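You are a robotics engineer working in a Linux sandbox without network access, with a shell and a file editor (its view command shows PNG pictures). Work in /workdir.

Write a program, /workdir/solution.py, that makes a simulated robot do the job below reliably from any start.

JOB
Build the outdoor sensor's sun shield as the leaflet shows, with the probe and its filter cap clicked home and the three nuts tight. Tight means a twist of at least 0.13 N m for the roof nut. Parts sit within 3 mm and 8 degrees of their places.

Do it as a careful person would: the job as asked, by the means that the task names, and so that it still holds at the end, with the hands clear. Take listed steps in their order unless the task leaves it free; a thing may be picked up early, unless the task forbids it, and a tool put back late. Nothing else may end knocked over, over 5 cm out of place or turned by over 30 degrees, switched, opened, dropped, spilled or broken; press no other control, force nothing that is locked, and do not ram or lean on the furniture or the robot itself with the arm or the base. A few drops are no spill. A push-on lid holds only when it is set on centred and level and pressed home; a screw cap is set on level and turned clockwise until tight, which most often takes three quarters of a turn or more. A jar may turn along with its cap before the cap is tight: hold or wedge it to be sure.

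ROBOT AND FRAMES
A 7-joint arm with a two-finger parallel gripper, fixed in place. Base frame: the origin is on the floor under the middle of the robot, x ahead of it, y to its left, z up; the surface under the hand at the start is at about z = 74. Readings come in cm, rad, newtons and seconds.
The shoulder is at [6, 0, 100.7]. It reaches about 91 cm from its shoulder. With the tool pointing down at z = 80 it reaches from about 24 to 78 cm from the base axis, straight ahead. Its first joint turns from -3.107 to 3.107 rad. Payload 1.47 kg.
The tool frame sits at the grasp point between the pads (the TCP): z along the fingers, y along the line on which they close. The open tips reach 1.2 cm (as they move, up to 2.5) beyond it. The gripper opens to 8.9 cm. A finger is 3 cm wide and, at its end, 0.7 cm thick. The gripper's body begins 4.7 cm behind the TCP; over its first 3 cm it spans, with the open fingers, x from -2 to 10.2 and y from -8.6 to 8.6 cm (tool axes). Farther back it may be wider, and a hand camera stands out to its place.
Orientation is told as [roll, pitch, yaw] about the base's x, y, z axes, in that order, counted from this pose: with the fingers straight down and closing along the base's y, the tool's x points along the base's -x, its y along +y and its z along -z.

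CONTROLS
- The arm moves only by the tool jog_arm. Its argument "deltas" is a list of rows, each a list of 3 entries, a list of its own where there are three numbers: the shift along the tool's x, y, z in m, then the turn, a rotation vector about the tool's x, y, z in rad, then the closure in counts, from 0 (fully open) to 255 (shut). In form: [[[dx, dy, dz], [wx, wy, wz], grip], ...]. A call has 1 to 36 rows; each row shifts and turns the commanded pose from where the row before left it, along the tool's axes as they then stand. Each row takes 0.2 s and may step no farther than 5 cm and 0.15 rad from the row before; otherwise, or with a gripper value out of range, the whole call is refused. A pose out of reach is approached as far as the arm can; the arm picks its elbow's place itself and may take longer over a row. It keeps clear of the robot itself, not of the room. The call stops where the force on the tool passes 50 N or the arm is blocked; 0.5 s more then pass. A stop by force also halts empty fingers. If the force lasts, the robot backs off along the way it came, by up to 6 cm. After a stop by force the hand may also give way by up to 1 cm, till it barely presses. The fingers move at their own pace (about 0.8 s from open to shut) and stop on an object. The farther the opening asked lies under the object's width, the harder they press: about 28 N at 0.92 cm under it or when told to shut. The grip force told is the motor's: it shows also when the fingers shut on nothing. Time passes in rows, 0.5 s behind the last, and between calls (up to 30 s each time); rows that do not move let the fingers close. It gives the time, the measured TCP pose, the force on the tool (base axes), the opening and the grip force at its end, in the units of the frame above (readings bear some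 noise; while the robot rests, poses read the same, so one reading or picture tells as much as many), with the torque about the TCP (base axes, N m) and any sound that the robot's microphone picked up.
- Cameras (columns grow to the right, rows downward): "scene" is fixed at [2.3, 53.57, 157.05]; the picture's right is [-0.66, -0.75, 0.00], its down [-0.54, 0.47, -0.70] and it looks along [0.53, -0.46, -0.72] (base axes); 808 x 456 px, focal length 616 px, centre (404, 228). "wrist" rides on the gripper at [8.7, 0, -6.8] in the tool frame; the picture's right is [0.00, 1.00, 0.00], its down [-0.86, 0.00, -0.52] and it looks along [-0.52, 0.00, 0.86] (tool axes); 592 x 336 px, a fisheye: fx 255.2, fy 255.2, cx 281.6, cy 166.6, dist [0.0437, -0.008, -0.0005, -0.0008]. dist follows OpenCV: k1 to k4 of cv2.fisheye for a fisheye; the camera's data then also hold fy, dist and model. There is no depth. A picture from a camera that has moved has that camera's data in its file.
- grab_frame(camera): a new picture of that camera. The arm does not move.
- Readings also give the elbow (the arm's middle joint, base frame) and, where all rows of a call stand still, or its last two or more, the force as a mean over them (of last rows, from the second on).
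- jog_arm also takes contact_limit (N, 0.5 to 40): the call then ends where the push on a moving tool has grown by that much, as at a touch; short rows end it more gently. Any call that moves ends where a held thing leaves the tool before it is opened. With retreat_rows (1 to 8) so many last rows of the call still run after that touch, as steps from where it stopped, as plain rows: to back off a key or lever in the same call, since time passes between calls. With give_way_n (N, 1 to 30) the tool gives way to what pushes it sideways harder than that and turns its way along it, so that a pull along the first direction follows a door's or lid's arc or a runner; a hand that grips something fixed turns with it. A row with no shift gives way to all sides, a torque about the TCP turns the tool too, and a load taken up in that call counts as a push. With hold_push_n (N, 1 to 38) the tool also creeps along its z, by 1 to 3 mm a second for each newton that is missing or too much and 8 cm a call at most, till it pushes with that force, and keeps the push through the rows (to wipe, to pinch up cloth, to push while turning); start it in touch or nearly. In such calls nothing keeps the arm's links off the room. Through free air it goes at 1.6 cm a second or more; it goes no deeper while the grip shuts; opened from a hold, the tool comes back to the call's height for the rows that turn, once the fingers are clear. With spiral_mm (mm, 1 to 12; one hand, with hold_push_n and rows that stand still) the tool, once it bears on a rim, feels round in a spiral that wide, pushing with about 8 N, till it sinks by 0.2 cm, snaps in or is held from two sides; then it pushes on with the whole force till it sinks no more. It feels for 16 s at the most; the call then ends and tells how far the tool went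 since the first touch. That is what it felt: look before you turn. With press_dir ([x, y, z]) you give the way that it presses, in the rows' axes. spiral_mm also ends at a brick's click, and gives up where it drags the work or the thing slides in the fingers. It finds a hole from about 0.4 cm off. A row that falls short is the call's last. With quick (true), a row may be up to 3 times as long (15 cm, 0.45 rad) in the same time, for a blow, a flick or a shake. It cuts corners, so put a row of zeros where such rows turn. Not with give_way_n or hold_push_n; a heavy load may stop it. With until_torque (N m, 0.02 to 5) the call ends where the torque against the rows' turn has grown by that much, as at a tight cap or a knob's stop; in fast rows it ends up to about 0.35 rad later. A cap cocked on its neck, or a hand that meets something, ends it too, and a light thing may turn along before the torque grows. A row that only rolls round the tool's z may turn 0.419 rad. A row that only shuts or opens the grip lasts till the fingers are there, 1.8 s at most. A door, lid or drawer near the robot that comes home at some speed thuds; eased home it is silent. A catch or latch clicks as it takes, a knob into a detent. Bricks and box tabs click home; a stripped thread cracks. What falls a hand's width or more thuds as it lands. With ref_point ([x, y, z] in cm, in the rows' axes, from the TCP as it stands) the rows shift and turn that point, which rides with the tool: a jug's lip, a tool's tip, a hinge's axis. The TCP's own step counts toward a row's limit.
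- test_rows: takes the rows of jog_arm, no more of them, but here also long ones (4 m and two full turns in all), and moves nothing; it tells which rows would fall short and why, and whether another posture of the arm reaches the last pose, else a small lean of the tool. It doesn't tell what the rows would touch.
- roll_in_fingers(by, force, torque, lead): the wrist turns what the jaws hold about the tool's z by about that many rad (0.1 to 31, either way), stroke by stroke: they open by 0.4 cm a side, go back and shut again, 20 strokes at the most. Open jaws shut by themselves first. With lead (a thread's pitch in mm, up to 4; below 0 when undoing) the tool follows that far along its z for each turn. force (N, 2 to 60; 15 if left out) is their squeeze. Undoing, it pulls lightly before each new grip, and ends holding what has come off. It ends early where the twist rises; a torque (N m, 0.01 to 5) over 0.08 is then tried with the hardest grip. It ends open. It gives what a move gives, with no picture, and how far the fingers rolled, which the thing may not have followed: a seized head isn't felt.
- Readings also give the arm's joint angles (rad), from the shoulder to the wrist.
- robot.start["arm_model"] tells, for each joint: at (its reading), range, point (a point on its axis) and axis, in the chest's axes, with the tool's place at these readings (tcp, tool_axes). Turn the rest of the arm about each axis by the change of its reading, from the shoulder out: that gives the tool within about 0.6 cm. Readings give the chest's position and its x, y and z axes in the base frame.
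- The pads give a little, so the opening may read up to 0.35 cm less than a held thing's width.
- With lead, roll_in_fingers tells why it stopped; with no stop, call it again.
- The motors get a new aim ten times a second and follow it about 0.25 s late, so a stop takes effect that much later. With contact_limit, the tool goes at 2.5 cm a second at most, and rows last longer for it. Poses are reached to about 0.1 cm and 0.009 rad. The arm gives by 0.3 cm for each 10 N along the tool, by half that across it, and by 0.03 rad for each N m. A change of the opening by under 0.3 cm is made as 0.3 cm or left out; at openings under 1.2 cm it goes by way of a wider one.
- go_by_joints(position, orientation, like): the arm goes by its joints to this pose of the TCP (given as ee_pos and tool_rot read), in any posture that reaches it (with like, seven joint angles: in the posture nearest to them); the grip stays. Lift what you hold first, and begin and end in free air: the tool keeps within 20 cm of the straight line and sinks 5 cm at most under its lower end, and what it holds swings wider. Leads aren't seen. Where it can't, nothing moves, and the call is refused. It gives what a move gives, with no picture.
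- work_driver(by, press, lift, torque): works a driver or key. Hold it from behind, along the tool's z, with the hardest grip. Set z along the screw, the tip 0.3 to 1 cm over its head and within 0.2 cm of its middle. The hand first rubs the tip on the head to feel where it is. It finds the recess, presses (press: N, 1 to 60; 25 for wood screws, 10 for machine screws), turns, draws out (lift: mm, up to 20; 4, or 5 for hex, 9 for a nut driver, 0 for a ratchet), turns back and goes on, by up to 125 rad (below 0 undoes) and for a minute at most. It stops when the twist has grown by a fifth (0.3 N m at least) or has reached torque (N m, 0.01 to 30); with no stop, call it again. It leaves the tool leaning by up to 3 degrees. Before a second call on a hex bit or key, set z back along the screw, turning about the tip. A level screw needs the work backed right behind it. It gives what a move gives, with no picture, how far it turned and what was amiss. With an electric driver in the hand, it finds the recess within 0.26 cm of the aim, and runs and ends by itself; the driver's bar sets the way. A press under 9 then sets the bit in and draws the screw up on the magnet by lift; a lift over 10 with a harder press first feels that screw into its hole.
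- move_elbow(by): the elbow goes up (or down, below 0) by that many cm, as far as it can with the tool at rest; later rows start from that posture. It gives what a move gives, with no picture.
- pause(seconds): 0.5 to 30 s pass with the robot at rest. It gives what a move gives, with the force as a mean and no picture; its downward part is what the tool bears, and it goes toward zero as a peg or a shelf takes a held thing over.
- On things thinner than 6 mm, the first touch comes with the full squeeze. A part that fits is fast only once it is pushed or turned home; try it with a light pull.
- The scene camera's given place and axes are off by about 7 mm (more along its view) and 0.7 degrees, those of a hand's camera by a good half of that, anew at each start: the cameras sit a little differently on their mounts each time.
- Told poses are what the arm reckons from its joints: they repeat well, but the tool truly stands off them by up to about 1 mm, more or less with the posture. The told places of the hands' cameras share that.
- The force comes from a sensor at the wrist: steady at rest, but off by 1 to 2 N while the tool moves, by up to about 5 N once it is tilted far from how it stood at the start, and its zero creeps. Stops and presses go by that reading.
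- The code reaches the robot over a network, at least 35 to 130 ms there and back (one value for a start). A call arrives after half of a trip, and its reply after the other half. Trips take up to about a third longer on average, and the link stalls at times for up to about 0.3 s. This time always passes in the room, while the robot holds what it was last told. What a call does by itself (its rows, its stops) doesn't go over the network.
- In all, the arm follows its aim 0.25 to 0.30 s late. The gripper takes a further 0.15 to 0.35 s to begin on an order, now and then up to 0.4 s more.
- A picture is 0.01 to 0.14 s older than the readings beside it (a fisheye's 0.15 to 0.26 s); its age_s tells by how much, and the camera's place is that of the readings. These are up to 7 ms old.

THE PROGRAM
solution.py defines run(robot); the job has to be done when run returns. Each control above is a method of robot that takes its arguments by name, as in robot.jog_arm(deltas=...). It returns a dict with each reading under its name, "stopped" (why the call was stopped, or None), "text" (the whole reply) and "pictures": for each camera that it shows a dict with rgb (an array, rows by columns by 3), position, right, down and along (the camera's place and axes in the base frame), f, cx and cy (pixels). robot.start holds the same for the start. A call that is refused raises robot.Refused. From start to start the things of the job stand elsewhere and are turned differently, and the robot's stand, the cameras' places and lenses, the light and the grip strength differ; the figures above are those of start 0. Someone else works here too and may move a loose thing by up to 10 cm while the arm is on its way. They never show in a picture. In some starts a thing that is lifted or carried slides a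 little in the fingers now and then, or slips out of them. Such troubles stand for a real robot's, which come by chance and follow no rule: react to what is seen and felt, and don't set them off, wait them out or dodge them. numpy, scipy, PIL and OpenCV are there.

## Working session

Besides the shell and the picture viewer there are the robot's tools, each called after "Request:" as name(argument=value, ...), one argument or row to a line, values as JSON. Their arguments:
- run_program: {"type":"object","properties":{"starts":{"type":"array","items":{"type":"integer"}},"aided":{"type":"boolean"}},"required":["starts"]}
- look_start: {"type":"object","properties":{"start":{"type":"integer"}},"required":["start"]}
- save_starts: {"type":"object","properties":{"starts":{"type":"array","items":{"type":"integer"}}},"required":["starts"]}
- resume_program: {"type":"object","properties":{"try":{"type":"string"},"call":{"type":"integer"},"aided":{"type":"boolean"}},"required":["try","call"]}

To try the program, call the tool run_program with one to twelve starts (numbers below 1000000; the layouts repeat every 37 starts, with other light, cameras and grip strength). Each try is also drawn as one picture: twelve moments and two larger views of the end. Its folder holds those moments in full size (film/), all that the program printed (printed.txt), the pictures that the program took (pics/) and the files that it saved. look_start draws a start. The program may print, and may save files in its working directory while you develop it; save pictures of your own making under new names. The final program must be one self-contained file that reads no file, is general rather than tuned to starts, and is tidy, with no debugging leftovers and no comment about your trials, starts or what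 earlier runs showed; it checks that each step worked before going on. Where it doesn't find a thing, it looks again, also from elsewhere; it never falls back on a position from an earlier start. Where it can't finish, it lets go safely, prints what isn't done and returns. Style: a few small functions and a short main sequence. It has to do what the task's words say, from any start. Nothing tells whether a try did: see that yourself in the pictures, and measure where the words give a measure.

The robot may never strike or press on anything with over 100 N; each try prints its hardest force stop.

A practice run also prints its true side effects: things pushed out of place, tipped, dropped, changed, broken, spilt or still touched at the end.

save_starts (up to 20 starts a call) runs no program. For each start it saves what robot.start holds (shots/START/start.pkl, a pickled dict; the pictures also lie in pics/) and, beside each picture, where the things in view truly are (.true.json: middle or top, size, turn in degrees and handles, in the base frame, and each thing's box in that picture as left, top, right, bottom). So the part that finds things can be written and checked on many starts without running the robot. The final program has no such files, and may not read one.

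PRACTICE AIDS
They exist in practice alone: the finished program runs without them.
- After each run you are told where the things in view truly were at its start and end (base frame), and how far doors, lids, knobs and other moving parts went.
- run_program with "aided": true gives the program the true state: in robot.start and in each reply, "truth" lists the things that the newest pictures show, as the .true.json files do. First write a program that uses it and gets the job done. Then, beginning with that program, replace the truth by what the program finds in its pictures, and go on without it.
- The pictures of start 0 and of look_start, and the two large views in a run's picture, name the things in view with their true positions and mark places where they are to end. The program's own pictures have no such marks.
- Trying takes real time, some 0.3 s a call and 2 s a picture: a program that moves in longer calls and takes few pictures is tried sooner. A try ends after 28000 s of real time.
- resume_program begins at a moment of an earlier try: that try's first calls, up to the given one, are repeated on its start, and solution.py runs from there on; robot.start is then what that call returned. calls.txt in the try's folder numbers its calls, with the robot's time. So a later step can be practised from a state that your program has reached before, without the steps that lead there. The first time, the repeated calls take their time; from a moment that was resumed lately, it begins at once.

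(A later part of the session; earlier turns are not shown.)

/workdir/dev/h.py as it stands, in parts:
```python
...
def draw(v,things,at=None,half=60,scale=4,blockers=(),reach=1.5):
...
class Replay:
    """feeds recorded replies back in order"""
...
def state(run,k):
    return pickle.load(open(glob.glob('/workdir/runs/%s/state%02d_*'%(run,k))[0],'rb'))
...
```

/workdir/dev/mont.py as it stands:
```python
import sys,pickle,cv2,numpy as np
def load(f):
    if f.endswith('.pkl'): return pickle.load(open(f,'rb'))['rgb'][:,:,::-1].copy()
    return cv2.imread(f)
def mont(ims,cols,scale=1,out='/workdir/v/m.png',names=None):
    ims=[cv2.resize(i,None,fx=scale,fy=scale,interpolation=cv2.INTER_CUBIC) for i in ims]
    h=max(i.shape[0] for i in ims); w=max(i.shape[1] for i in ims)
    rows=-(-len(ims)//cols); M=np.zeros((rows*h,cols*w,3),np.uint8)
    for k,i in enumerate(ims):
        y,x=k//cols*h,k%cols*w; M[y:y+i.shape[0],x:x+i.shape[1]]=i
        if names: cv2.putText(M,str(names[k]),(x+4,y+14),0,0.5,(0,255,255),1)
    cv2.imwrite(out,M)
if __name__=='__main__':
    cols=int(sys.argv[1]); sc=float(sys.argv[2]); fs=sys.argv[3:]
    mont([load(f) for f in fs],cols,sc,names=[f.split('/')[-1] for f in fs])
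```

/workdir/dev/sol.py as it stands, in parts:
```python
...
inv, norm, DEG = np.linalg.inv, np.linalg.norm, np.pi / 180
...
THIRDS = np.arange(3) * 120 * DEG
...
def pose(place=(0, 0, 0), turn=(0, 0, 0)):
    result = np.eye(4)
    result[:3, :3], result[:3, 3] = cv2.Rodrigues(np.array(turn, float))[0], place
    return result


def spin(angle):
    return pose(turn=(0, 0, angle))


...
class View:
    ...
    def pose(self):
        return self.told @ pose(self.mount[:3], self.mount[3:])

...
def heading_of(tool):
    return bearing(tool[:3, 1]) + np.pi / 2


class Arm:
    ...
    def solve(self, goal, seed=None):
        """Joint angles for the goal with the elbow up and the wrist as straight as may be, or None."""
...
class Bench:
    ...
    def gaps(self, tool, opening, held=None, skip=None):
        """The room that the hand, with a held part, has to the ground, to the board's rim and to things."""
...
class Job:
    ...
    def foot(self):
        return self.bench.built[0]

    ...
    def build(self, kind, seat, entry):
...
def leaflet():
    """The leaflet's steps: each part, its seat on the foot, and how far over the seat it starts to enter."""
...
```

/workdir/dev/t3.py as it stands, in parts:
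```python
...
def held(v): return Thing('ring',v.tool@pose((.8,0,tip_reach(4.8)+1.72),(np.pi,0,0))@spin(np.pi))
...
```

View /workdir/v/m.png

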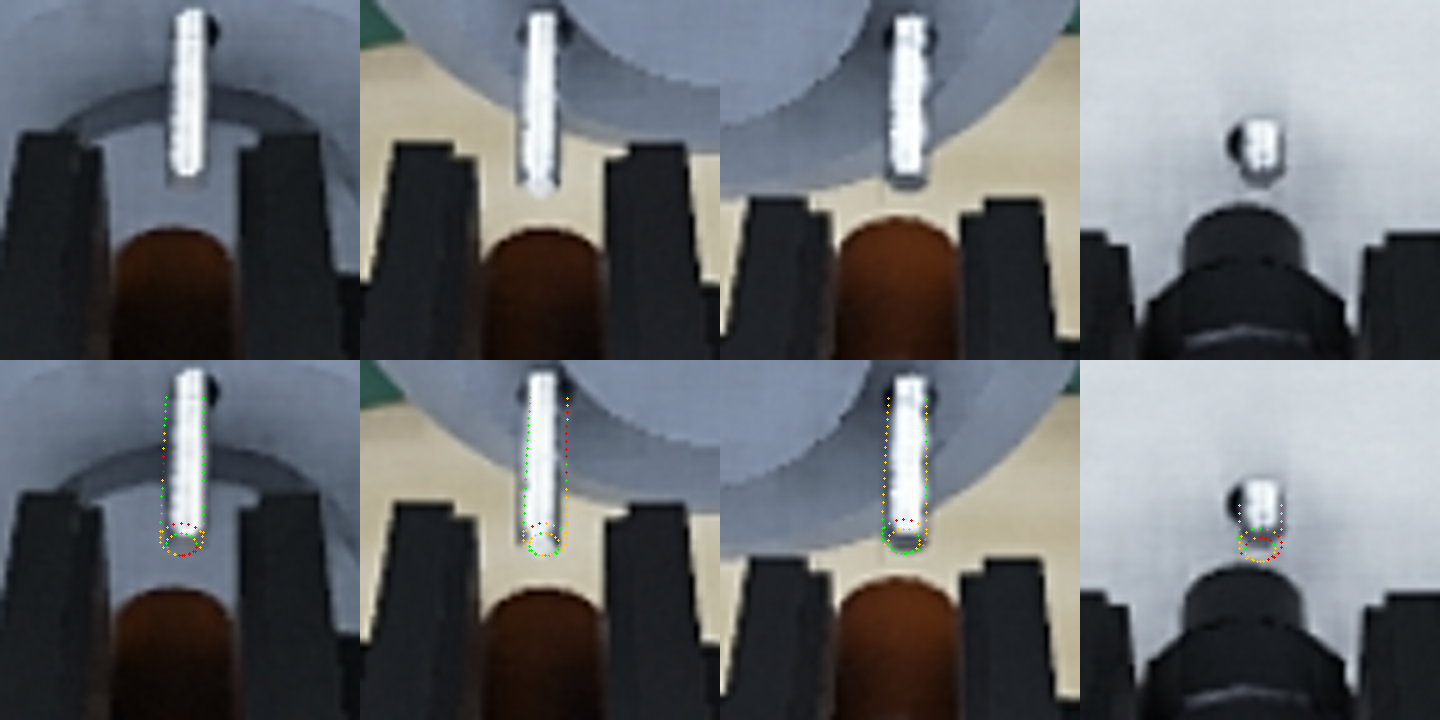

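```bash
cd /workdir; cat > dev/t7.py <<'E'
from h import *
import sol
ims=[]
for s in (27,3,17):
    run='012_start%d'%s; job,k,n,_=state(run,1); job.arm.robot=Replay(run,n)
    orig=job.refit
    def refit(views,part):
        r=orig(views,part)
        if len(views)>2 and len(ims)<10: ims.append(draw(views[-1],[part],part.middle,40,3.5)); print(s,'%.2f'%r,part.middle,part.either_way,end='; ')
        return r
    job.refit=refit
    try: job.build(*leaflet()[1])
    except GiveUp:
        a=job.arm; print()
        for turn in THIRDS:
            tool=job.foot.pose@leaflet()[1][1]@spin(turn)@inv(a.held.pose); j=a.solve(tool)
            print('  ',np.round(job.bench.gaps(tool,a.opening+.55),2),heading_of(tool)/DEG,j)
mont(ims,5)
E
python3 dev/t7.py
```

```text
27 0.17 [ 74.752 -12.393  75.82 ] True; cap: it is not where it was; trying again
27 0.06 [ 74.745 -12.379  75.821] True; cap: it is not where it was; trying again
27 0.07 [ 74.676 -12.425  75.803] True; cap: it is not where it was; trying again
27 0.27 [ 74.721 -12.519  75.804] True; 
   [6.04 9.33 0.2 ] -0.609378622161096 [-0.555  0.569  0.065  2.439 -0.523 -0.902  0.059]
   [ 6.05 10.54  0.21] 119.38836067867757 None
   [ 6.05 10.62  0.19] 239.38424861566665 [ 0.177  1.063 -0.169  1.022 -0.666  1.708  2.293]
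3 0.05 [73.732  2.174 75.791] True; cap: it is not where it was; trying again
3 0.24 [73.736  2.369 75.795] True; cap: it is not where it was; trying again
3 0.06 [73.76   2.292 75.805] True; cap: it is not where it was; trying again
3 0.06 [73.757  2.16  75.79 ] True; cap: it is not where it was; trying again
3 0.26 [73.771  2.366 75.796] True; 
   [5.85 8.69 0.13] 2.837031356352964 [-0.223  0.515  0.007  2.707 -0.212 -1.141 -0.112]
   [ 5.84 10.59  0.14] 122.85552438410221 [-0.472  1.124  0.125  0.901  0.517  1.982 -2.57 ]
   [ 5.86 10.43  0.12] 242.87386810676696 [ 0.343  0.935 -0.131  1.248 -0.61   1.758  2.364]
17 0.58 [ 72.031 -17.551  75.773] True; 
   [5.85 8.68 0.11] -3.780493393040349 [-0.607  0.528  0.045  2.587 -0.566 -1.012  0.128]
   [ 5.85 10.5   0.14] 116.23937526127992 None
   [ 5.85 10.73  0.13] 236.23051889644887 [ 0.195  0.873 -0.147  1.365 -0.699  1.617  2.522]
```

View /workdir/v/m.png

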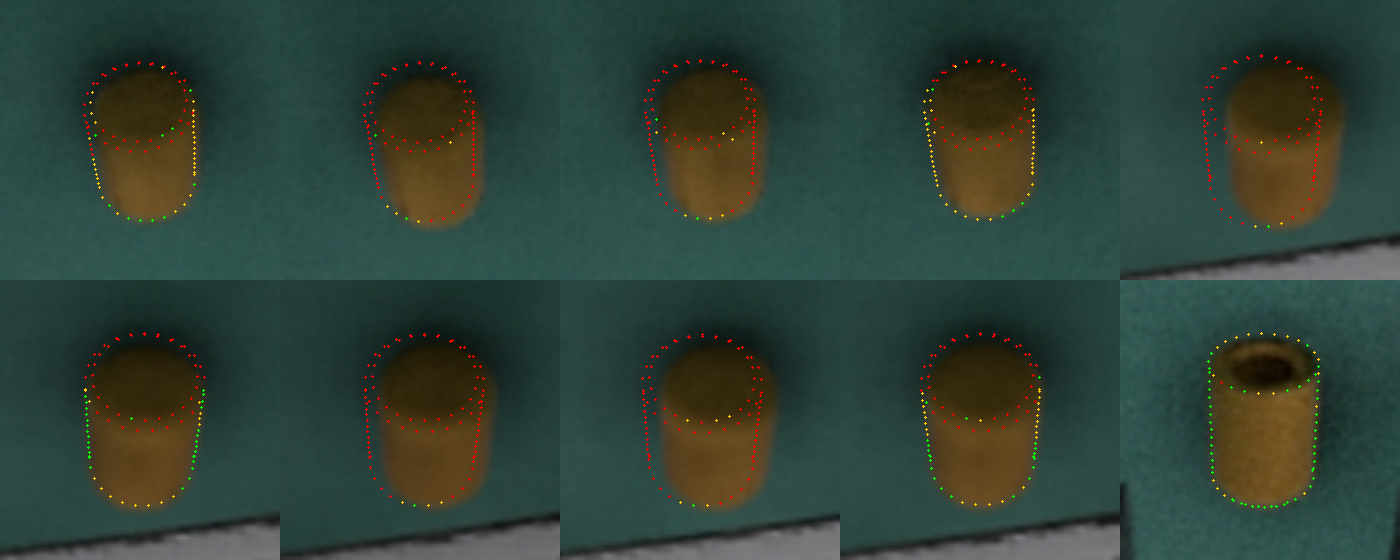

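```bash
cd /workdir; ls; wc -l src/*.py dev/*.py
```

```text
dev
pics
runs
shots
solution.py
src
start0
t2.py
tr.py
v
   181 src/a_geom.py
   128 src/b_vision.py
   231 src/c_find.py
   112 src/d_arm.py
   136 src/e_bench.py
    99 src/f_grasp.py
   272 src/g_job.py
    57 dev/base.py
    25 dev/col.py
    56 dev/geo1.py
    11 dev/geo2.py
    15 dev/geo3.py
    24 dev/geo4.py
    94 dev/h.py
    24 dev/kin.py
    27 dev/main.py
    15 dev/mont.py
    25 dev/rec.py
  1159 dev/sol.py
    20 dev/t1.py
    10 dev/t2.py
    18 dev/t3.py
     5 dev/t4.py
     9 dev/t5.py
    21 dev/t6.py
    18 dev/t7.py
    25 dev/t8.py
    17 dev/t9.py
    12 dev/t_kin.py
    48 dev/vis.py
     7 dev/zoom.py
  2901 total
```

```bash
cd /workdir; cat src/a_geom.py src/b_vision.py
```

```text
"""Builds the outdoor sensor's sun shield as its leaflet shows.

Lengths are in cm and angles in rad; a pose is a 4 x 4 matrix in the base frame. A part's own
frame sits at the middle of its lower end, with z toward the end that is up in the finished shield.
"""
import collections
import functools
import itertools

import cv2
import numpy as np
from scipy.ndimage import gaussian_filter1d
from scipy.spatial.transform import Rotation

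inv, norm, DEG = np.linalg.inv, np.linalg.norm, np.pi / 180
TABLE, BOARD = 74.0, 75.0
THIRDS = np.arange(3) * 120 * DEG
ROD_CIRCLE, ROD_TOP = 3.2, 15.8


class Retry(Exception):
    """A part slipped, was moved or did not go on: it has to be looked for again."""


class GiveUp(Exception):
    """The job cannot go on."""


# ---------------------------------------------------------------- poses and shapes

def pose(place=(0, 0, 0), turn=(0, 0, 0)):
    result = np.eye(4)
    result[:3, :3], result[:3, 3] = cv2.Rodrigues(np.array(turn, float))[0], place
    return result


def spin(angle):
    return pose(turn=(0, 0, angle))


def raised(frame, by):
    return pose((0, 0, by)) @ frame


def carry(frame, points):
    return np.asarray(points, float) @ frame[:3, :3].T + frame[:3, 3]


def turn_of(frame):
    return Rotation.from_matrix(frame[:3, :3]).as_rotvec()


def unit(vectors):
    return vectors / (norm(vectors, axis=-1, keepdims=True) + 1e-12)


def toward(angle):
    return np.stack([np.cos(angle), np.sin(angle), 0 * angle], -1)


def bearing(vector):
    return np.arctan2(vector[1], vector[0])


def wrap(angle, period=2 * np.pi):
    return (angle + period / 2) % period - period / 2


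class Piece:
    """A solid of revolution, given by its outline of (radius, height) pairs from below."""

    def __init__(self, outline, bore=0.0, at=(0, 0, 0)):
        self.radii, self.heights = np.array(outline, float).T
        self.bore, self.at = bore, np.array(at, float)
        self.middle = self.at + (0, 0, (self.heights[0] + self.heights[-1]) / 2)
        self.size = np.hypot(self.radii.max(), np.ptp(self.heights) / 2)

    def gap(self, points):
        """About how far the points lie outside the solid; below zero inside it."""
        x, y, z = np.moveaxis(points - self.at, -1, 0)
        radius = np.hypot(x, y)
        wall = np.maximum(radius - np.interp(z, self.heights, self.radii), self.bore - radius if self.bore else -9)
        return np.maximum(wall, np.maximum(self.heights[0] - z, z - self.heights[-1]))

    def edges(self, eye):
        """Points and tangents of the circles and of the sides as seen from the eye."""
        circles = list(zip(self.radii, self.heights))
        if self.bore:
            circles.append((self.bore, self.heights[-1 if eye[2] > self.middle[2] else 0]))
        points, tangents = [], []
        for radius, height in circles:
            angles = np.linspace(0, 2 * np.pi, 16 + int(12 * radius), endpoint=False)
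            points.append(radius * toward(angles) + (0, 0, height))
            tangents.append(toward(angles + np.pi / 2))
        away = eye - self.at
        for k in np.flatnonzero((np.diff(self.radii) == 0) & (self.radii[1:] < norm(away[:2]))):
            heights = np.arange(self.heights[k] + 0.15, self.heights[k + 1] - 0.1, 0.15)
            for side in (-1, 1):
                angle = bearing(away) + side * np.arccos(self.radii[k] / norm(away[:2]))
                points.append(self.radii[k] * toward(angle) + np.outer(heights, (0, 0, 1)))
                tangents.append(np.tile((0, 0, 1), (len(heights), 1)))
        return np.vstack(points) + self.at, np.vstack(tangents)

    def skin(self):
        heights = np.arange(self.heights[0], self.heights[-1], 0.6)
        circles = [*zip(self.radii, self.heights), *zip(np.interp(heights, self.heights, self.radii), heights)]
        return self.at + np.vstack([radius * toward(np.linspace(0, 2 * np.pi, 6 + int(7 * radius), endpoint=False))
                                    + (0, 0, height) for radius, height in circles])


def three(outline):
    return [Piece(outline, at=ROD_CIRCLE * toward(angle)) for angle in THIRDS]


LOUVRE = [(5.4, 0.24), (4.0, 1.6), (2.43, 1.6), (2.43, 2.4)]
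SHAPES = {
    'foot': [Piece([(5.7, 0), (5.7, 1.2), (4.59, 1.2), (4.59, 1.78), (0.93, 1.78), (0.93, 3.0)]),
             *three([(0.235, 1.8), (0.235, ROD_TOP - 0.08), (0.165, ROD_TOP)])],
    'ring': [Piece(LOUVRE, 2.11), *three([(0.3, 1.6)])],
    'shut louvre': [Piece(LOUVRE), *three([(0.3, 1.6)])],
    'roof': [Piece([(6.0, 0.2), (5.0, 1.2), (0.78, 1.2), (0.78, 2.32)]), *three([(0.3, 1.2)])],
    'probe': [Piece([(0.4, 0), (0.4, 1.0), (0.69, 1.0), (0.69, 5.0), (0.45, 5.0), (0.45, 6.1), (0.35, 6.2)])],
    'cap': [Piece([(0.8, 0), (0.8, 2.1), (0.7, 2.2)])],
    'sleeve': [Piece([(0.6, 0), (0.6, 1.8)], 0.37)],
    'nut': [Piece([(0.62, 0), (0.62, 1.1), (0.99, 1.1), (0.99, 2.19)], 0.27)],
    'holder': [Piece([(0.89, -0.2), (0.89, 1.0)])],
    'peg': [Piece([(0.25, 0), (0.25, 0.8)])],
}
SKINS = {kind: np.vstack([piece.skin() for piece in pieces]) for kind, pieces in SHAPES.items()}
DISCS = ('foot', 'ring', 'shut louvre', 'roof')


class Thing:
    """A part with its pose. Of a sleeve, and of a cap until its mouth is seen, either end may be the top."""

    def __init__(self, kind, frame):
        self.kind, self.pose, self.pieces = kind, frame, SHAPES[kind]
        self.either_way = kind in ('sleeve', 'cap')

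    @property
    def radius(self):
        return self.pieces[0].radii.max()

    @property
    def height(self):
        return self.pieces[0].heights[-1]

    @property
    def middle(self):
        return carry(self.pose, self.pieces[0].middle)

    @property
    def axis(self):
        return self.pose[:3, 2]

    @property
    def lying(self):
        return abs(self.axis[2]) < 0.7

    def skin(self):
        return carry(self.pose, SKINS[self.kind])

    def reversed(self):
        return Thing(self.kind, self.pose @ pose((0, 0, self.height), (np.pi, 0, 0)))


def tip_reach(opening):
    """How far the fingertips stand beyond the TCP."""
    return np.sqrt(30.25 - (opening / 2 - 0.9) ** 2) - 3.0


def hand_boxes(opening):
    """Lower and upper corners, in the tool frame, of boxes around the fingers, the body and the camera."""
    tip, inner = tip_reach(opening), opening / 2
    boxes = []
    for half, thickness, back, front in ((1.5, 0.75, tip - 1.6, tip), (1.5, 1.25, tip - 3.8, tip - 1.6),
                                         (1.9, 3.2, -4.7, tip - 3.8)):
        boxes += [[(-half, inner, back), (half, inner + thickness, front)],
                  [(-half, -inner - thickness, back), (half, -inner, front)]]
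    return np.array(boxes + [[(-2.3, -5.2, -7.7), (2.7, 5.2, -4.67)], [(-3.8, -5.0, -20), (3.8, 5.0, -7.7)],
                             [(2.2, -2.3, -9.3), (10.2, 2.3, -4.7)]])


# ---------------------------------------------------------------- pictures and fitting

def sample(image, pixels):
    flat = np.float32(pixels).reshape(-1, pixels.shape[-2], 2)
    values = cv2.remap(image, flat, None, cv2.INTER_LINEAR, borderMode=cv2.BORDER_REPLICATE)
    return values.reshape(pixels.shape[:-1] + image.shape[2:])


class View:
    """A picture with its camera. mount corrects the camera's told pose and is shared by all wrist views."""

    def __init__(self, picture, mount=None, tool=None, opening=0.0):
        self.rgb, self.tool, self.opening = np.float32(picture['rgb']), tool, opening
        self.mount = np.zeros(6) if mount is None else mount
        left, _, right = np.linalg.svd(np.column_stack([picture[name] for name in ('right', 'down', 'along')]))
        self.told = pose(picture['position'])
        self.told[:3, :3] = left @ right
        self.focal = np.array([picture['f'], picture.get('fy', picture['f'])])
        self.centre = np.array([picture['cx'], picture['cy']])
        self.bend = np.r_[picture['dist'][::-1], 1] if picture.get('model') == 'fisheye' else None

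    @property
    def pose(self):
        return self.told @ pose(self.mount[:3], self.mount[3:])

    @property
    def eye(self):
        return self.pose[:3, 3]

    def project(self, points):
        local = carry(inv(self.pose), points)
        angle = np.arctan2(norm(local[..., :2], axis=-1), local[..., 2])
        radius = np.tan(np.minimum(angle, 1.5)) if self.bend is None else angle * np.polyval(self.bend, angle ** 2)
        return unit(local[..., :2]) * radius[..., None] * self.focal + self.centre

    def sees(self, points, blockers=(), owner=None):
        """Which points lie in the picture, hidden neither by the fingers nor by the blockers."""
        pixels, eye = self.project(points), self.eye
        seen = np.all((pixels > 4) & (pixels < np.array(self.rgb.shape[1::-1]) - 5), -1)
        if self.tool is not None:
            seen &= norm(pixels - self.centre, axis=-1) < 275
            start = carry(inv(self.tool), eye)
            rays = carry(inv(self.tool), points) - start + 1e-9
            for low, high in hand_boxes(self.opening)[:-2]:
                pad = 0.0 if owner and norm(owner.middle - self.tool[:3, 3]) < 5 else 0.25
                ends = np.stack([(low - (0.25, pad, 0.25) - start) / rays, (high + (0.25, pad, 0.25) - start) / rays])
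                seen &= ends.min(0).max(-1) > np.minimum(ends.max(0).min(-1), 0.99)
        for thing in blockers:
            local = carry(inv(thing.pose), points[seen])
            rays = unit(carry(inv(thing.pose), eye) - local)
            free = np.ones(len(local), bool)
            for piece in thing.pieces:
                nearest = np.sum((piece.middle - local) * rays, -1)
                near = norm(local + nearest[:, None] * rays - piece.middle, axis=-1) < piece.size + 0.2
                if piece.heights[-1] > piece.heights[0] and near.any():
                    steps = np.maximum(nearest[near, None] + np.linspace(-1, 1, 48) * piece.size, 0.1)
                    gaps = piece.gap(local[near, None] + steps[..., None] * rays[near, None])
                    free[near] &= gaps.min(1) > (-0.02 if thing is owner else 0.15)
            seen[seen] = free
        return seen

    def outline(self, thing, blockers=None, pieces=None):
        """The thing's visible edge points, their pixels, the edges' normals in the picture and in space."""
        eye = carry(inv(thing.pose), self.eye)
        points, tangents = map(np.vstack, zip(*[piece.edges(eye) for piece in pieces or thing.pieces]))
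        points, tangents = carry(thing.pose, points), tangents @ thing.pose[:3, :3].T
        seen = self.sees(points, [] if blockers is None else {thing, *blockers}, thing)
        points, tangents = points[seen], tangents[seen]
        pixels = self.project(points)
        slopes = (self.project(points[:, None] + 0.01 * np.eye(3)) - pixels[:, None]) / 0.01
        normals = unit(np.einsum('ni,nij->nj', tangents, slopes))[:, ::-1] * (1, -1)
        return points, pixels, normals, np.einsum('nij,nj->ni', slopes, normals)

    def find_edges(self, pixels, normals, reach):
        """Offset along each normal of the best edge within reach (pixels), and how clear it is (0 to 1)."""
        if not len(pixels):
            return np.zeros(0), np.zeros(0)
        steps = np.arange(-reach - 2, reach + 2.1, 0.5)
        lines = pixels[:, None] + steps[:, None] * normals[:, None]
        along = (normals[:, ::-1] * (0.7, -0.7))[:, None]
        profiles = sum(sample(self.rgb, lines + side * along) for side in (-1, 0, 1)) / 3
        slope = norm(gaussian_filter1d(profiles, 1.0, axis=1, order=1, mode='nearest'), axis=-1)[:, 3:-3] * 2
        before, peak, after = slope[:, :-2], slope[:, 1:-1], slope[:, 2:]
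        offsets = steps[4:-4] + 0.25 * (before - after) / np.minimum(before - 2 * peak + after, -1e-3)
        clear = ((peak >= before) & (peak > after)) * peak ** 2 / (peak ** 2 + 15 ** 2)
        best = np.arange(len(pixels)), np.argmax(clear * np.exp(-0.3 * (steps[4:-4] / reach) ** 2), 1)
        return np.clip(offsets[best], -reach - 1, reach + 1), clear[best]


def agreement(views, thing, blockers=None, pieces=None):
    """The share of the thing's visible edges that the pictures show where they are expected."""
    found = [view.find_edges(*view.outline(thing, blockers, pieces)[1:3], 1.0)[1] for view in views]
    return np.concatenate(found).sum() / (sum(map(len, found)) + 5)


def fit(views, groups, blockers=(), reaches=(5, 4, 3, 2, 1.5, 1.5), mount_play=None):
    """Moves each group of things as one body until its edges lie on those in the pictures.

    groups holds (things, play): how far they may shift along and turn about the base's axes, as six
    spreads or a covariance. With mount_play the wrist camera's mount is corrected too.
    """
    plays = [play for _, play in groups] + [np.full(6, 1e-6) if mount_play is None else mount_play]
    stiffness, total = np.zeros((6 * len(plays),) * 2), np.zeros(6 * len(plays))
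    for k, play in enumerate(map(np.array, plays)):
        stiffness[6 * k:6 * k + 6, 6 * k:6 * k + 6] = inv(play if play.ndim == 2 else np.diag(play ** 2))
    for reach in reaches:
        rows, offsets, weights = [np.zeros((0, len(total)))], [np.zeros(0)], [np.zeros(0)]
        for view, (k, (things, _)) in itertools.product(views, enumerate(groups)):
            for thing in things:
                points, pixels, normals, pulls = view.outline(thing, [*things, *blockers])
                offset, clear = view.find_edges(pixels, normals, reach)
                row, axes = np.zeros((len(points), len(total))), view.pose[:3, :3]
                row[:, 6 * k:6 * k + 6] = np.hstack([pulls, np.cross(points - things[0].middle, pulls)])
                row[:, -6:] = -np.hstack([pulls @ axes, np.cross(points - view.eye, pulls) @ axes])
                rows.append(row), offsets.append(offset), weights.append(clear)
        rows, offsets, weights = np.vstack(rows), np.concatenate(offsets), np.concatenate(weights)
        step = np.zeros(len(total))
        for _ in range(5):
            weighted = rows.T * (weights / (1 + ((offsets - rows @ step) / (0.3 * reach)) ** 2))
            step = np.linalg.solve(weighted @ rows + stiffness, weighted @ offsets - stiffness @ total)
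        total += step
        for (things, _), change in zip(groups, step.reshape(-1, 6)):
            motion = pose(things[0].middle + change[:3], change[3:]) @ pose(-things[0].middle)
            for thing in things:
                thing.pose = motion @ thing.pose
        views[0].mount += step[-6:] * (mount_play is not None)
```

```bash
cd /workdir; cat src/c_find.py src/d_arm.py
```

```text
# ---------------------------------------------------------------- finding things

def play(across, up, tilt, yaw):
    """Spreads of a pose for fit(): cm across and up, degrees of tilt and yaw."""
    return np.array([across, across, up, tilt * DEG, tilt * DEG, yaw * DEG]) + 1e-5


def level_grid(centre, span, cell):
    steps = np.arange(-round(span / cell), round(span / cell) + 1) * cell
    return centre + np.stack(np.meshgrid(steps, steps, [0.0]), -1)[:, :, 0]


def circle(radius, height, count=24):
    return radius * toward(np.linspace(0, 2 * np.pi, count, endpoint=False)) + (0, 0, height)


def apart(first, second):
    return norm(np.subtract(first, second)[..., :2], axis=-1)


def paint(mask, outlines):
    for outline in outlines:
        cv2.fillConvexPoly(mask, cv2.convexHull(np.int32(np.round(outline * 8))), 1, shift=3)
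    return mask


def slices(thing, shrink=0.0):
    """The thing as convex slices, each given by the points of its two circles."""
    for piece in thing.pieces:
        heights = np.clip(piece.heights, piece.heights[0] + shrink, piece.heights[-1] - shrink)
        circles = [carry(thing.pose, piece.at + circle(*place)) for place in zip(piece.radii - shrink, heights)]
        yield from (np.vstack(circles[k:k + 2]) for k in np.flatnonzero(np.diff(heights)))


def open_pixels(view, things):
    """1 where the picture shows neither these things, nor the fingers, nor the lens's rim."""
    outlines = [view.project(points) for thing in things for points in slices(thing)]
    mask = paint(np.zeros(view.rgb.shape[:2], np.uint8), outlines)
    if view.tool is not None:
        for low, high in hand_boxes(view.opening)[:-2]:
            paint(mask, [view.project(carry(view.tool, list(itertools.product(*np.linspace(low, high, 4).T))))])
        mask[norm(np.indices(mask.shape)[::-1].T - view.centre, axis=-1).T > 280] = 1
    mask[[0, -1]] = mask[:, [0, -1]] = 1
    return np.float32(1 - cv2.dilate(mask, np.ones((5, 5))))


@functools.lru_cache(8)
def tints(view):
    """Per pixel, from -1 (no) to 1 (yes): whether it is board green, orange or ochre, black, or blue."""
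    red, green, blue = np.moveaxis(cv2.GaussianBlur(view.rgb, (0, 0), 0.7), -1, 0)
    greenness, warmth = (green - red) / (green + red + 10), (red - blue) / (red + blue + 20)
    blueness = np.minimum((blue - green) / (blue + green + 20) - 0.14, greenness) / 0.06
    board = np.minimum((greenness - 0.13) / 0.05, -blueness)
    shade = green / np.median(green[board > 1]) if np.any(board > 1) else green / 90
    black = np.min([np.maximum(-board, (0.3 - shade) / 0.1), (1 - shade) / 0.15, (0.15 - warmth) / 0.08], 0)
    signs = dict(board=board, warm=(warmth - 0.22) / 0.1, black=np.maximum(black, blueness), blue=blueness)
    return {name: np.clip(sign, -1, 1) for name, sign in signs.items()}


def laid_flat(views, images, grid):
    return [sample(image, view.project(grid)) for view, image in zip(views, images)]


def shade_of(view, thing, radius, height):
    return np.median(sample(view.rgb, view.project(carry(thing.pose, circle(radius, height))))[..., 0])


def nearest_view(views, point):
    return max(views, key=lambda view: view.sees(point + 4 * toward(THIRDS)).sum() - norm(view.eye - point) / 100)


def find_board(views, around):
    """The green board's frame, x pointing away from the robot, and its half sizes."""
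    grid = level_grid((*around[:2], BOARD), 66, 0.15)
    votes = sum(sample(tints(view)['board'] * open_pixels(view, []), view.project(grid))
                / norm(grid - view.eye, axis=-1) ** 4 for view in views)
    green = cv2.morphologyEx(np.uint8(votes > 0), cv2.MORPH_OPEN, np.ones((9, 9)))
    count, labels, stats, _ = cv2.connectedComponentsWithStats(cv2.dilate(green, np.ones((15, 15))))
    if count < 2 or stats[1:, 4].max() < 25000:
        return None
    cells = grid[(labels == 1 + stats[1:, 4].argmax()) & (green > 0), :2]
    corners = cv2.boxPoints(cv2.minAreaRect(np.float32(cells)))
    depth, length = sorted([corners[1] - corners[0], corners[2] - corners[1]], key=norm)
    centre = corners.mean(0)
    frame = pose((*centre, BOARD), (0, 0, bearing(depth * np.sign(depth @ centre))))
    return frame, np.array([norm(depth), norm(length)]) / 2 + 0.15


def find_circles(views, radius, centre, span, hidden=()):
    """(strength, middle) of the level circles of this radius around the centre, at its height."""
    cell, best = 0.25, 0
    grid, offsets = level_grid(centre, span + radius, cell), level_grid(0, radius + 1, cell)
    band = np.exp(-((norm(offsets, axis=-1) - radius) / 0.25) ** 2)
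    double = 2 * np.arctan2(offsets[..., 1], offsets[..., 0])
    for view in views:
        flat, seen = laid_flat([view] * 2, (view.rgb, open_pixels(view, hidden)), grid)
        slopes = (cv2.Scharr(flat, -1, 1, 0) + 1j * cv2.Scharr(flat, -1, 0, 1)) / 32
        edges = (slopes ** 2).sum(-1) / ((np.abs(slopes) ** 2).sum(-1) + 12 ** 2) * seen
        best = np.maximum(best, (cv2.filter2D(edges.real, -1, band * np.cos(double))
                                 + cv2.filter2D(edges.imag, -1, band * np.sin(double))) / band.sum())
    peaks = (best > 0.3) & (best == cv2.dilate(best, np.ones((21, 21)))) & (apart(grid, centre) < span)
    return sorted(zip(best[peaks], grid[peaks]), key=lambda found: -found[0])


def find_turn(views, thing, blockers=None):
    """The turn about its axis that brings a disc's holes, or the foot's rods, onto those in the pictures."""
    options = [Thing(thing.kind, thing.pose @ spin(angle)) for angle in np.arange(-60, 60, 2) * DEG]
    best = max(options, key=lambda option: agreement(views, option, blockers, option.pieces[1:]))
    return best.pose @ inv(thing.pose)


def find_discs(views, centre, span, bench):
    """The loose rings, the shut louvre and the roof around the centre."""
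    found, discs = [], []
    for kind in ('ring', 'roof'):
        circles = find_circles(views, SHAPES[kind][0].radii[0], (*centre[:2], BOARD + 0.2), span, bench.built)
        found += [(strength, middle, kind) for strength, middle in circles if bench.beyond(middle) < 1]
    for _, middle, kind in sorted(found, key=lambda option: -option[0]):
        disc, view = Thing(kind, pose((*middle[:2], BOARD))), nearest_view(views, middle)
        if any(apart(other.middle, middle) < 4 for other in discs + bench.built):
            continue
        if kind == 'ring' and shade_of(view, disc, 1.2, 2.4) > 0.75 * shade_of(view, disc, 4.6, 1.0):
            disc = Thing('shut louvre', disc.pose)
        fit([view], [([disc], play(0.5, 0.02, 3, 0))], bench.built, (4, 3, 2))
        disc.pose = find_turn([view], disc) @ disc.pose
        fit([view], [([disc], play(0.2, 0.02, 3, 5))], bench.built, (2, 1.5))
        if agreement([view], disc, bench.built) > 0.3:
            discs.append(disc)
    return discs


def find_foot(views, built, centre, span):
    """Moves the foot, with all that is built on it, to where the pictures show it; tells whether they do."""
    foot, top = built[0], [thing for thing in built if thing.kind in DISCS][-1]
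    radius, height = (4.59, 1.78) if top is foot else (top.pieces[0].radii[0], 0.2)
    for _, middle in find_circles(views, radius, (*centre[:2], top.pose[2, 3] + height), span)[:3]:
        shift = pose((*(middle - top.pose[:3, 3])[:2], 0))
        moved = Thing(top.kind, shift @ top.pose)
        moved.pieces = moved.pieces[:1]
        fit(views, [([moved], play(0.5, 0, 0, 0))], (), (5, 4, 3, 2))
        if agreement(views, moved, []) > 0.25:
            motion = find_turn(views, moved) @ moved.pose @ inv(top.pose)
            for thing in built:
                thing.pose = motion @ thing.pose
            return True
    return False


def resting(kind, place, tilt, heading=0.0):
    """A small part at rest with its middle over the place: upright (tilt 0), lying, or upside down."""
    part = Thing(kind, pose(place, (0, 0, heading)) @ pose(turn=(0, tilt, 0)) @ pose(-SHAPES[kind][0].middle))
    part.pose = raised(part.pose, part.radius if part.lying else part.height / 2)
    if kind == 'probe' and not part.lying:
        part.pose, part.pieces = raised(part.pose, 0.2), part.pieces + SHAPES['holder']
    return part


def best_match(views, signs, options, spot):
    """Shifts each option over the flattened pictures; gives the one that best fills its tint, and how well."""
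    cell, best = 0.1, (0, 0, None)
    span, leeway = (7, 3) if options[0].kind == 'probe' else (3.5, 1.2)
    sheets, shifts = laid_flat(views, signs, level_grid(spot, span + leeway, cell)), level_grid(0, leeway, cell)
    for thing in options:
        scores, area, parts = 0, 1, list(slices(thing, 0.08))
        for view, sheet in zip(views, sheets):
            shadows = [view.eye + (points - view.eye) * (spot[2] - view.eye[2]) / (points[:, 2:] - view.eye[2])
                       for points in parts]
            mask = paint(np.zeros((2 * round(span / cell) + 1,) * 2, np.float32),
                         [(shadow - spot + span)[:, :2] / cell for shadow in shadows])
            scores = scores + cv2.matchTemplate(sheet, mask, cv2.TM_CCORR)
            area = area + cv2.matchTemplate(np.abs(sheet), mask, cv2.TM_CCORR)
        top = np.unravel_index(scores.argmax(), scores.shape)
        if scores[top] > best[0]:
            best, thing.pose = (scores[top], scores[top] / area[top], thing), pose(shifts[top]) @ thing.pose
    return best[2], best[1]


def kinds_at(view, tint, spot):
    """The kinds of small part that the colours around the spot allow."""
    pixels = view.project(level_grid(spot, 1.0 if tint == 'warm' else 5.5, 0.1))
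    if tint == 'black':
        near_blue = np.sum(sample(tints(view)['blue'], pixels) > 0) > 20
        return ['probe'] * int(near_blue) + ['nut', 'peg']
    weights = np.maximum(sample(tints(view)['warm'], pixels).ravel(), 1e-6)
    red, green, blue = np.average(sample(view.rgb, pixels).reshape(-1, 3), 0, weights)
    return ['sleeve' if red - green > 0.52 * (red - blue) else 'cap']


def attitudes(kind):
    """The (tilt, heading) pairs in which a small part can rest and look different."""
    turn = {'peg': 0, 'cap': 180, 'sleeve': 180}.get(kind, 360)
    return [(0, 0)] + [(np.pi / 2, heading * DEG) for heading in range(0, turn, 15)] + [(np.pi, 0)] * (kind == 'nut')


def find_small(views, centre, span, bench, known):
    """The probe, the cap, the sleeves, the nuts and empty pegs around the centre."""
    grid, things = level_grid((*centre[:2], BOARD + 0.3), span, 0.2), []
    inside = (apart(grid, centre) < span) & (bench.beyond(grid) < 0)
    for tint in ('warm', 'black'):
        hidden = bench.built + (known + things) * (tint == 'black')
        signs = [tints(view)[tint] * open_pixels(view, hidden) for view in views]
        votes = cv2.GaussianBlur(sum(laid_flat(views, signs, grid)), (0, 0), 1.5) * inside
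        for _ in range(16):
            if votes.max() < 0.3:
                break
            spot = grid[np.unravel_index(votes.argmax(), votes.shape)]
            votes[apart(grid, spot) < 1] = 0
            floors = set(bench.surface(level_grid(spot, 1.2, 1.2)).ravel())
            options = [resting(kind, (*spot[:2], floor), *attitude) for floor in floors
                       for kind in kinds_at(nearest_view(views, spot), tint, spot) for attitude in attitudes(kind)]
            thing, fill = best_match(views, signs, options, spot)
            if fill > 0.4:
                things.append(thing)
                signs = [sign * open_pixels(view, [thing]) for view, sign in zip(views, signs)]
                votes = np.minimum(votes, cv2.GaussianBlur(sum(laid_flat(views, signs, grid)), (0, 0), 1.5))
    return things


def find_mouth(views, cap):
    """The cap with its mouth as its lower end, if one of the pictures looks at an end; else the cap as it is."""
    view = max(views, key=lambda view: abs(unit(view.eye - cap.middle) @ cap.axis))
    facing = unit(view.eye - cap.middle) @ cap.axis
    end = cap.height * (facing > 0)
    if abs(facing) < 0.65 or not view.sees(carry(cap.pose, circle(0.3, end))).all():
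        return cap
    hollow = shade_of(view, cap, 0.2, end) < 0.6 * shade_of(view, cap, 0.65, end)
    cap = cap.reversed() if hollow == (facing > 0) else cap
    cap.either_way = False
    return cap


# ---------------------------------------------------------------- the arm

def hand(heading, lean=0.0):
    """The tool's attitude: fingers down, camera toward heading; lean lifts the camera's side."""
    return spin(heading) @ pose(turn=(0, -lean, 0)) @ np.diag([1.0, -1, -1, 1])


def heading_of(tool):
    return bearing(tool[:3, 1]) + np.pi / 2


class Arm:
    """The robot's controls in terms of poses.

    aim is the commanded pose and pose the measured one; held is the part in the fingers, with
    its pose in the tool frame.
    """

    def __init__(self, robot):
        self.robot, self.mount, self.closure, self.held = robot, np.zeros(6), 0, None
        model, chest = robot.start['arm_model'], robot.start['chest position']
        self.zero, self.limits = np.array(model['at']), np.array(model['range']) + (0.12, -0.12)
        self.points, self.axes = np.add(model['point'], chest), unit(np.array(model['axis']))
        self.end = pose(np.add(model['tcp'], chest))
        self.end[:3, :3] = Rotation.from_matrix(np.transpose(model['tool_axes'])).as_matrix()
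        self.read(robot.start)

    def read(self, reply, aim=None):
        """Takes in a reply and tells whether the call ran to its end."""
        self.reply, self.joints, self.opening = reply, np.array(reply['joint angles']), reply['width']
        self.force = np.array(reply['ft_force'])
        self.pose = pose(reply['ee_pos'], Rotation.from_euler('xyz', reply['tool_rot']).as_rotvec()) @ hand(np.pi)
        whole = not reply['stopped'] and not any(name.startswith('out of reach') for name in reply)
        self.aim = aim if whole and aim is not None else self.pose
        if self.held and self.opening < 0.4:
            self.held = None
            raise Retry('it slipped out of the fingers')
        return whole

    def chain(self, joints):
        """The tool's pose and each joint's point and axis at these joint angles."""
        frame, points, axes = np.eye(4), [], []
        for point, axis, angle in zip(self.points, self.axes, joints - self.zero):
            points.append(carry(frame, point)), axes.append(frame[:3, :3] @ axis)
            step = pose(point, axis * angle)
            step[:3, 3] -= step[:3, :3] @ point
            frame = frame @ step
        return frame @ self.end, np.array(points), np.array(axes)

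    def solve(self, goal, seed=None):
        """Joint angles for the goal with the elbow up and the wrist as straight as may be, or None."""
        if norm(goal[:3, 3] - 24.7 * goal[:3, 2] - self.points[1]) > 73:
            return None
        swing = bearing(goal[:3, 3] - 20 * goal[:3, 2] - self.points[0])
        seeds = [(swing, 0.2, 0, 1.9, twist, 0.8, 0) for twist in (0, 1.5, -1.5)] if seed is None else [seed]
        for joints in map(np.array, seeds):
            for count in range(45):
                tool, points, axes = self.chain(joints)
                error = np.r_[(goal - tool)[:3, 3] / 30, turn_of(goal @ inv(tool))]
                slopes = np.vstack([np.cross(axes, tool[:3, 3] - points).T / 30, axes.T])
                undo = slopes.T @ inv(slopes @ slopes.T + 1e-3 * np.eye(6))
                ease = -joints * (0, 0, 0.3, 0, 0.1, 0, 0) * (count < 30 and seed is None)
                step = undo @ error + (np.eye(7) - undo @ slopes) @ ease
                joints = joints + step / max(1, np.abs(step).max() / 0.5)
                joints[:6] = np.clip(joints[:6], *self.limits[:6].T)
                if np.abs(step).max() < 1e-3:
                    break
            joints[6] = wrap(joints[6])
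            if norm(error) < 3e-3 and abs(joints[6]) < self.limits[6, 1]:
                return joints
        return None

    def swing(self, goal, joints):
        angles = Rotation.from_rotvec(turn_of(goal @ hand(np.pi).T)).as_euler('xyz')
        try:
            reply = self.robot.go_by_joints(position=goal[:3, 3].tolist(), orientation=angles.tolist(),
                                            like=joints.tolist())
        except self.robot.Refused:
            return False
        return self.read(reply, goal)

    def slide(self, goal, step=2.0, **stops):
        """Moves the tool along a straight line, step cm a row, and tells whether it got there."""
        start = self.aim
        shift, turn = (goal - start)[:3, 3], turn_of(inv(start) @ goal)
        count = int(max(norm(shift) / step, norm(turn) / 0.14)) + 1
        path = [pose(shift * share) @ start @ pose(turn=turn * share) for share in np.linspace(0, 1, count + 1)]
        rows = [[(frame[:3, :3].T @ shift / count / 100).tolist(), (turn / count).tolist(), self.closure]
                for frame in path[:-1]]
        return all(self.read(self.robot.jog_arm(deltas=rows[k:k + 36], **stops), path[min(k + 36, count)])
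                   for k in range(0, count, 36))

    def rise(self, by, step=2.0, **stops):
        return self.slide(raised(self.aim, by), step, **stops)

    def creep(self, goal):
        """Comes down on the goal in short moves, each making good what the one before fell short."""
        for left in (0.5, 0.2, 0, 0, 0):
            if left or apart(goal[:3, 3], self.pose[:3, 3]) > 0.025 or abs(goal[2, 3] - self.pose[2, 3]) > 0.1:
                if not self.slide(raised(goal, left) @ inv(self.pose) @ self.aim, 0.3, contact_limit=5):
                    return False
        return True

    def grip(self, opening):
        self.closure, self.held = int(np.clip(round(255 * (1 - opening / 8.89)), 0, 255)), None
        self.rise(0)

    def look(self):
        picture = self.robot.grab_frame(camera='wrist')['pictures']['wrist']
        return View(picture, self.mount, self.pose, self.opening)
```

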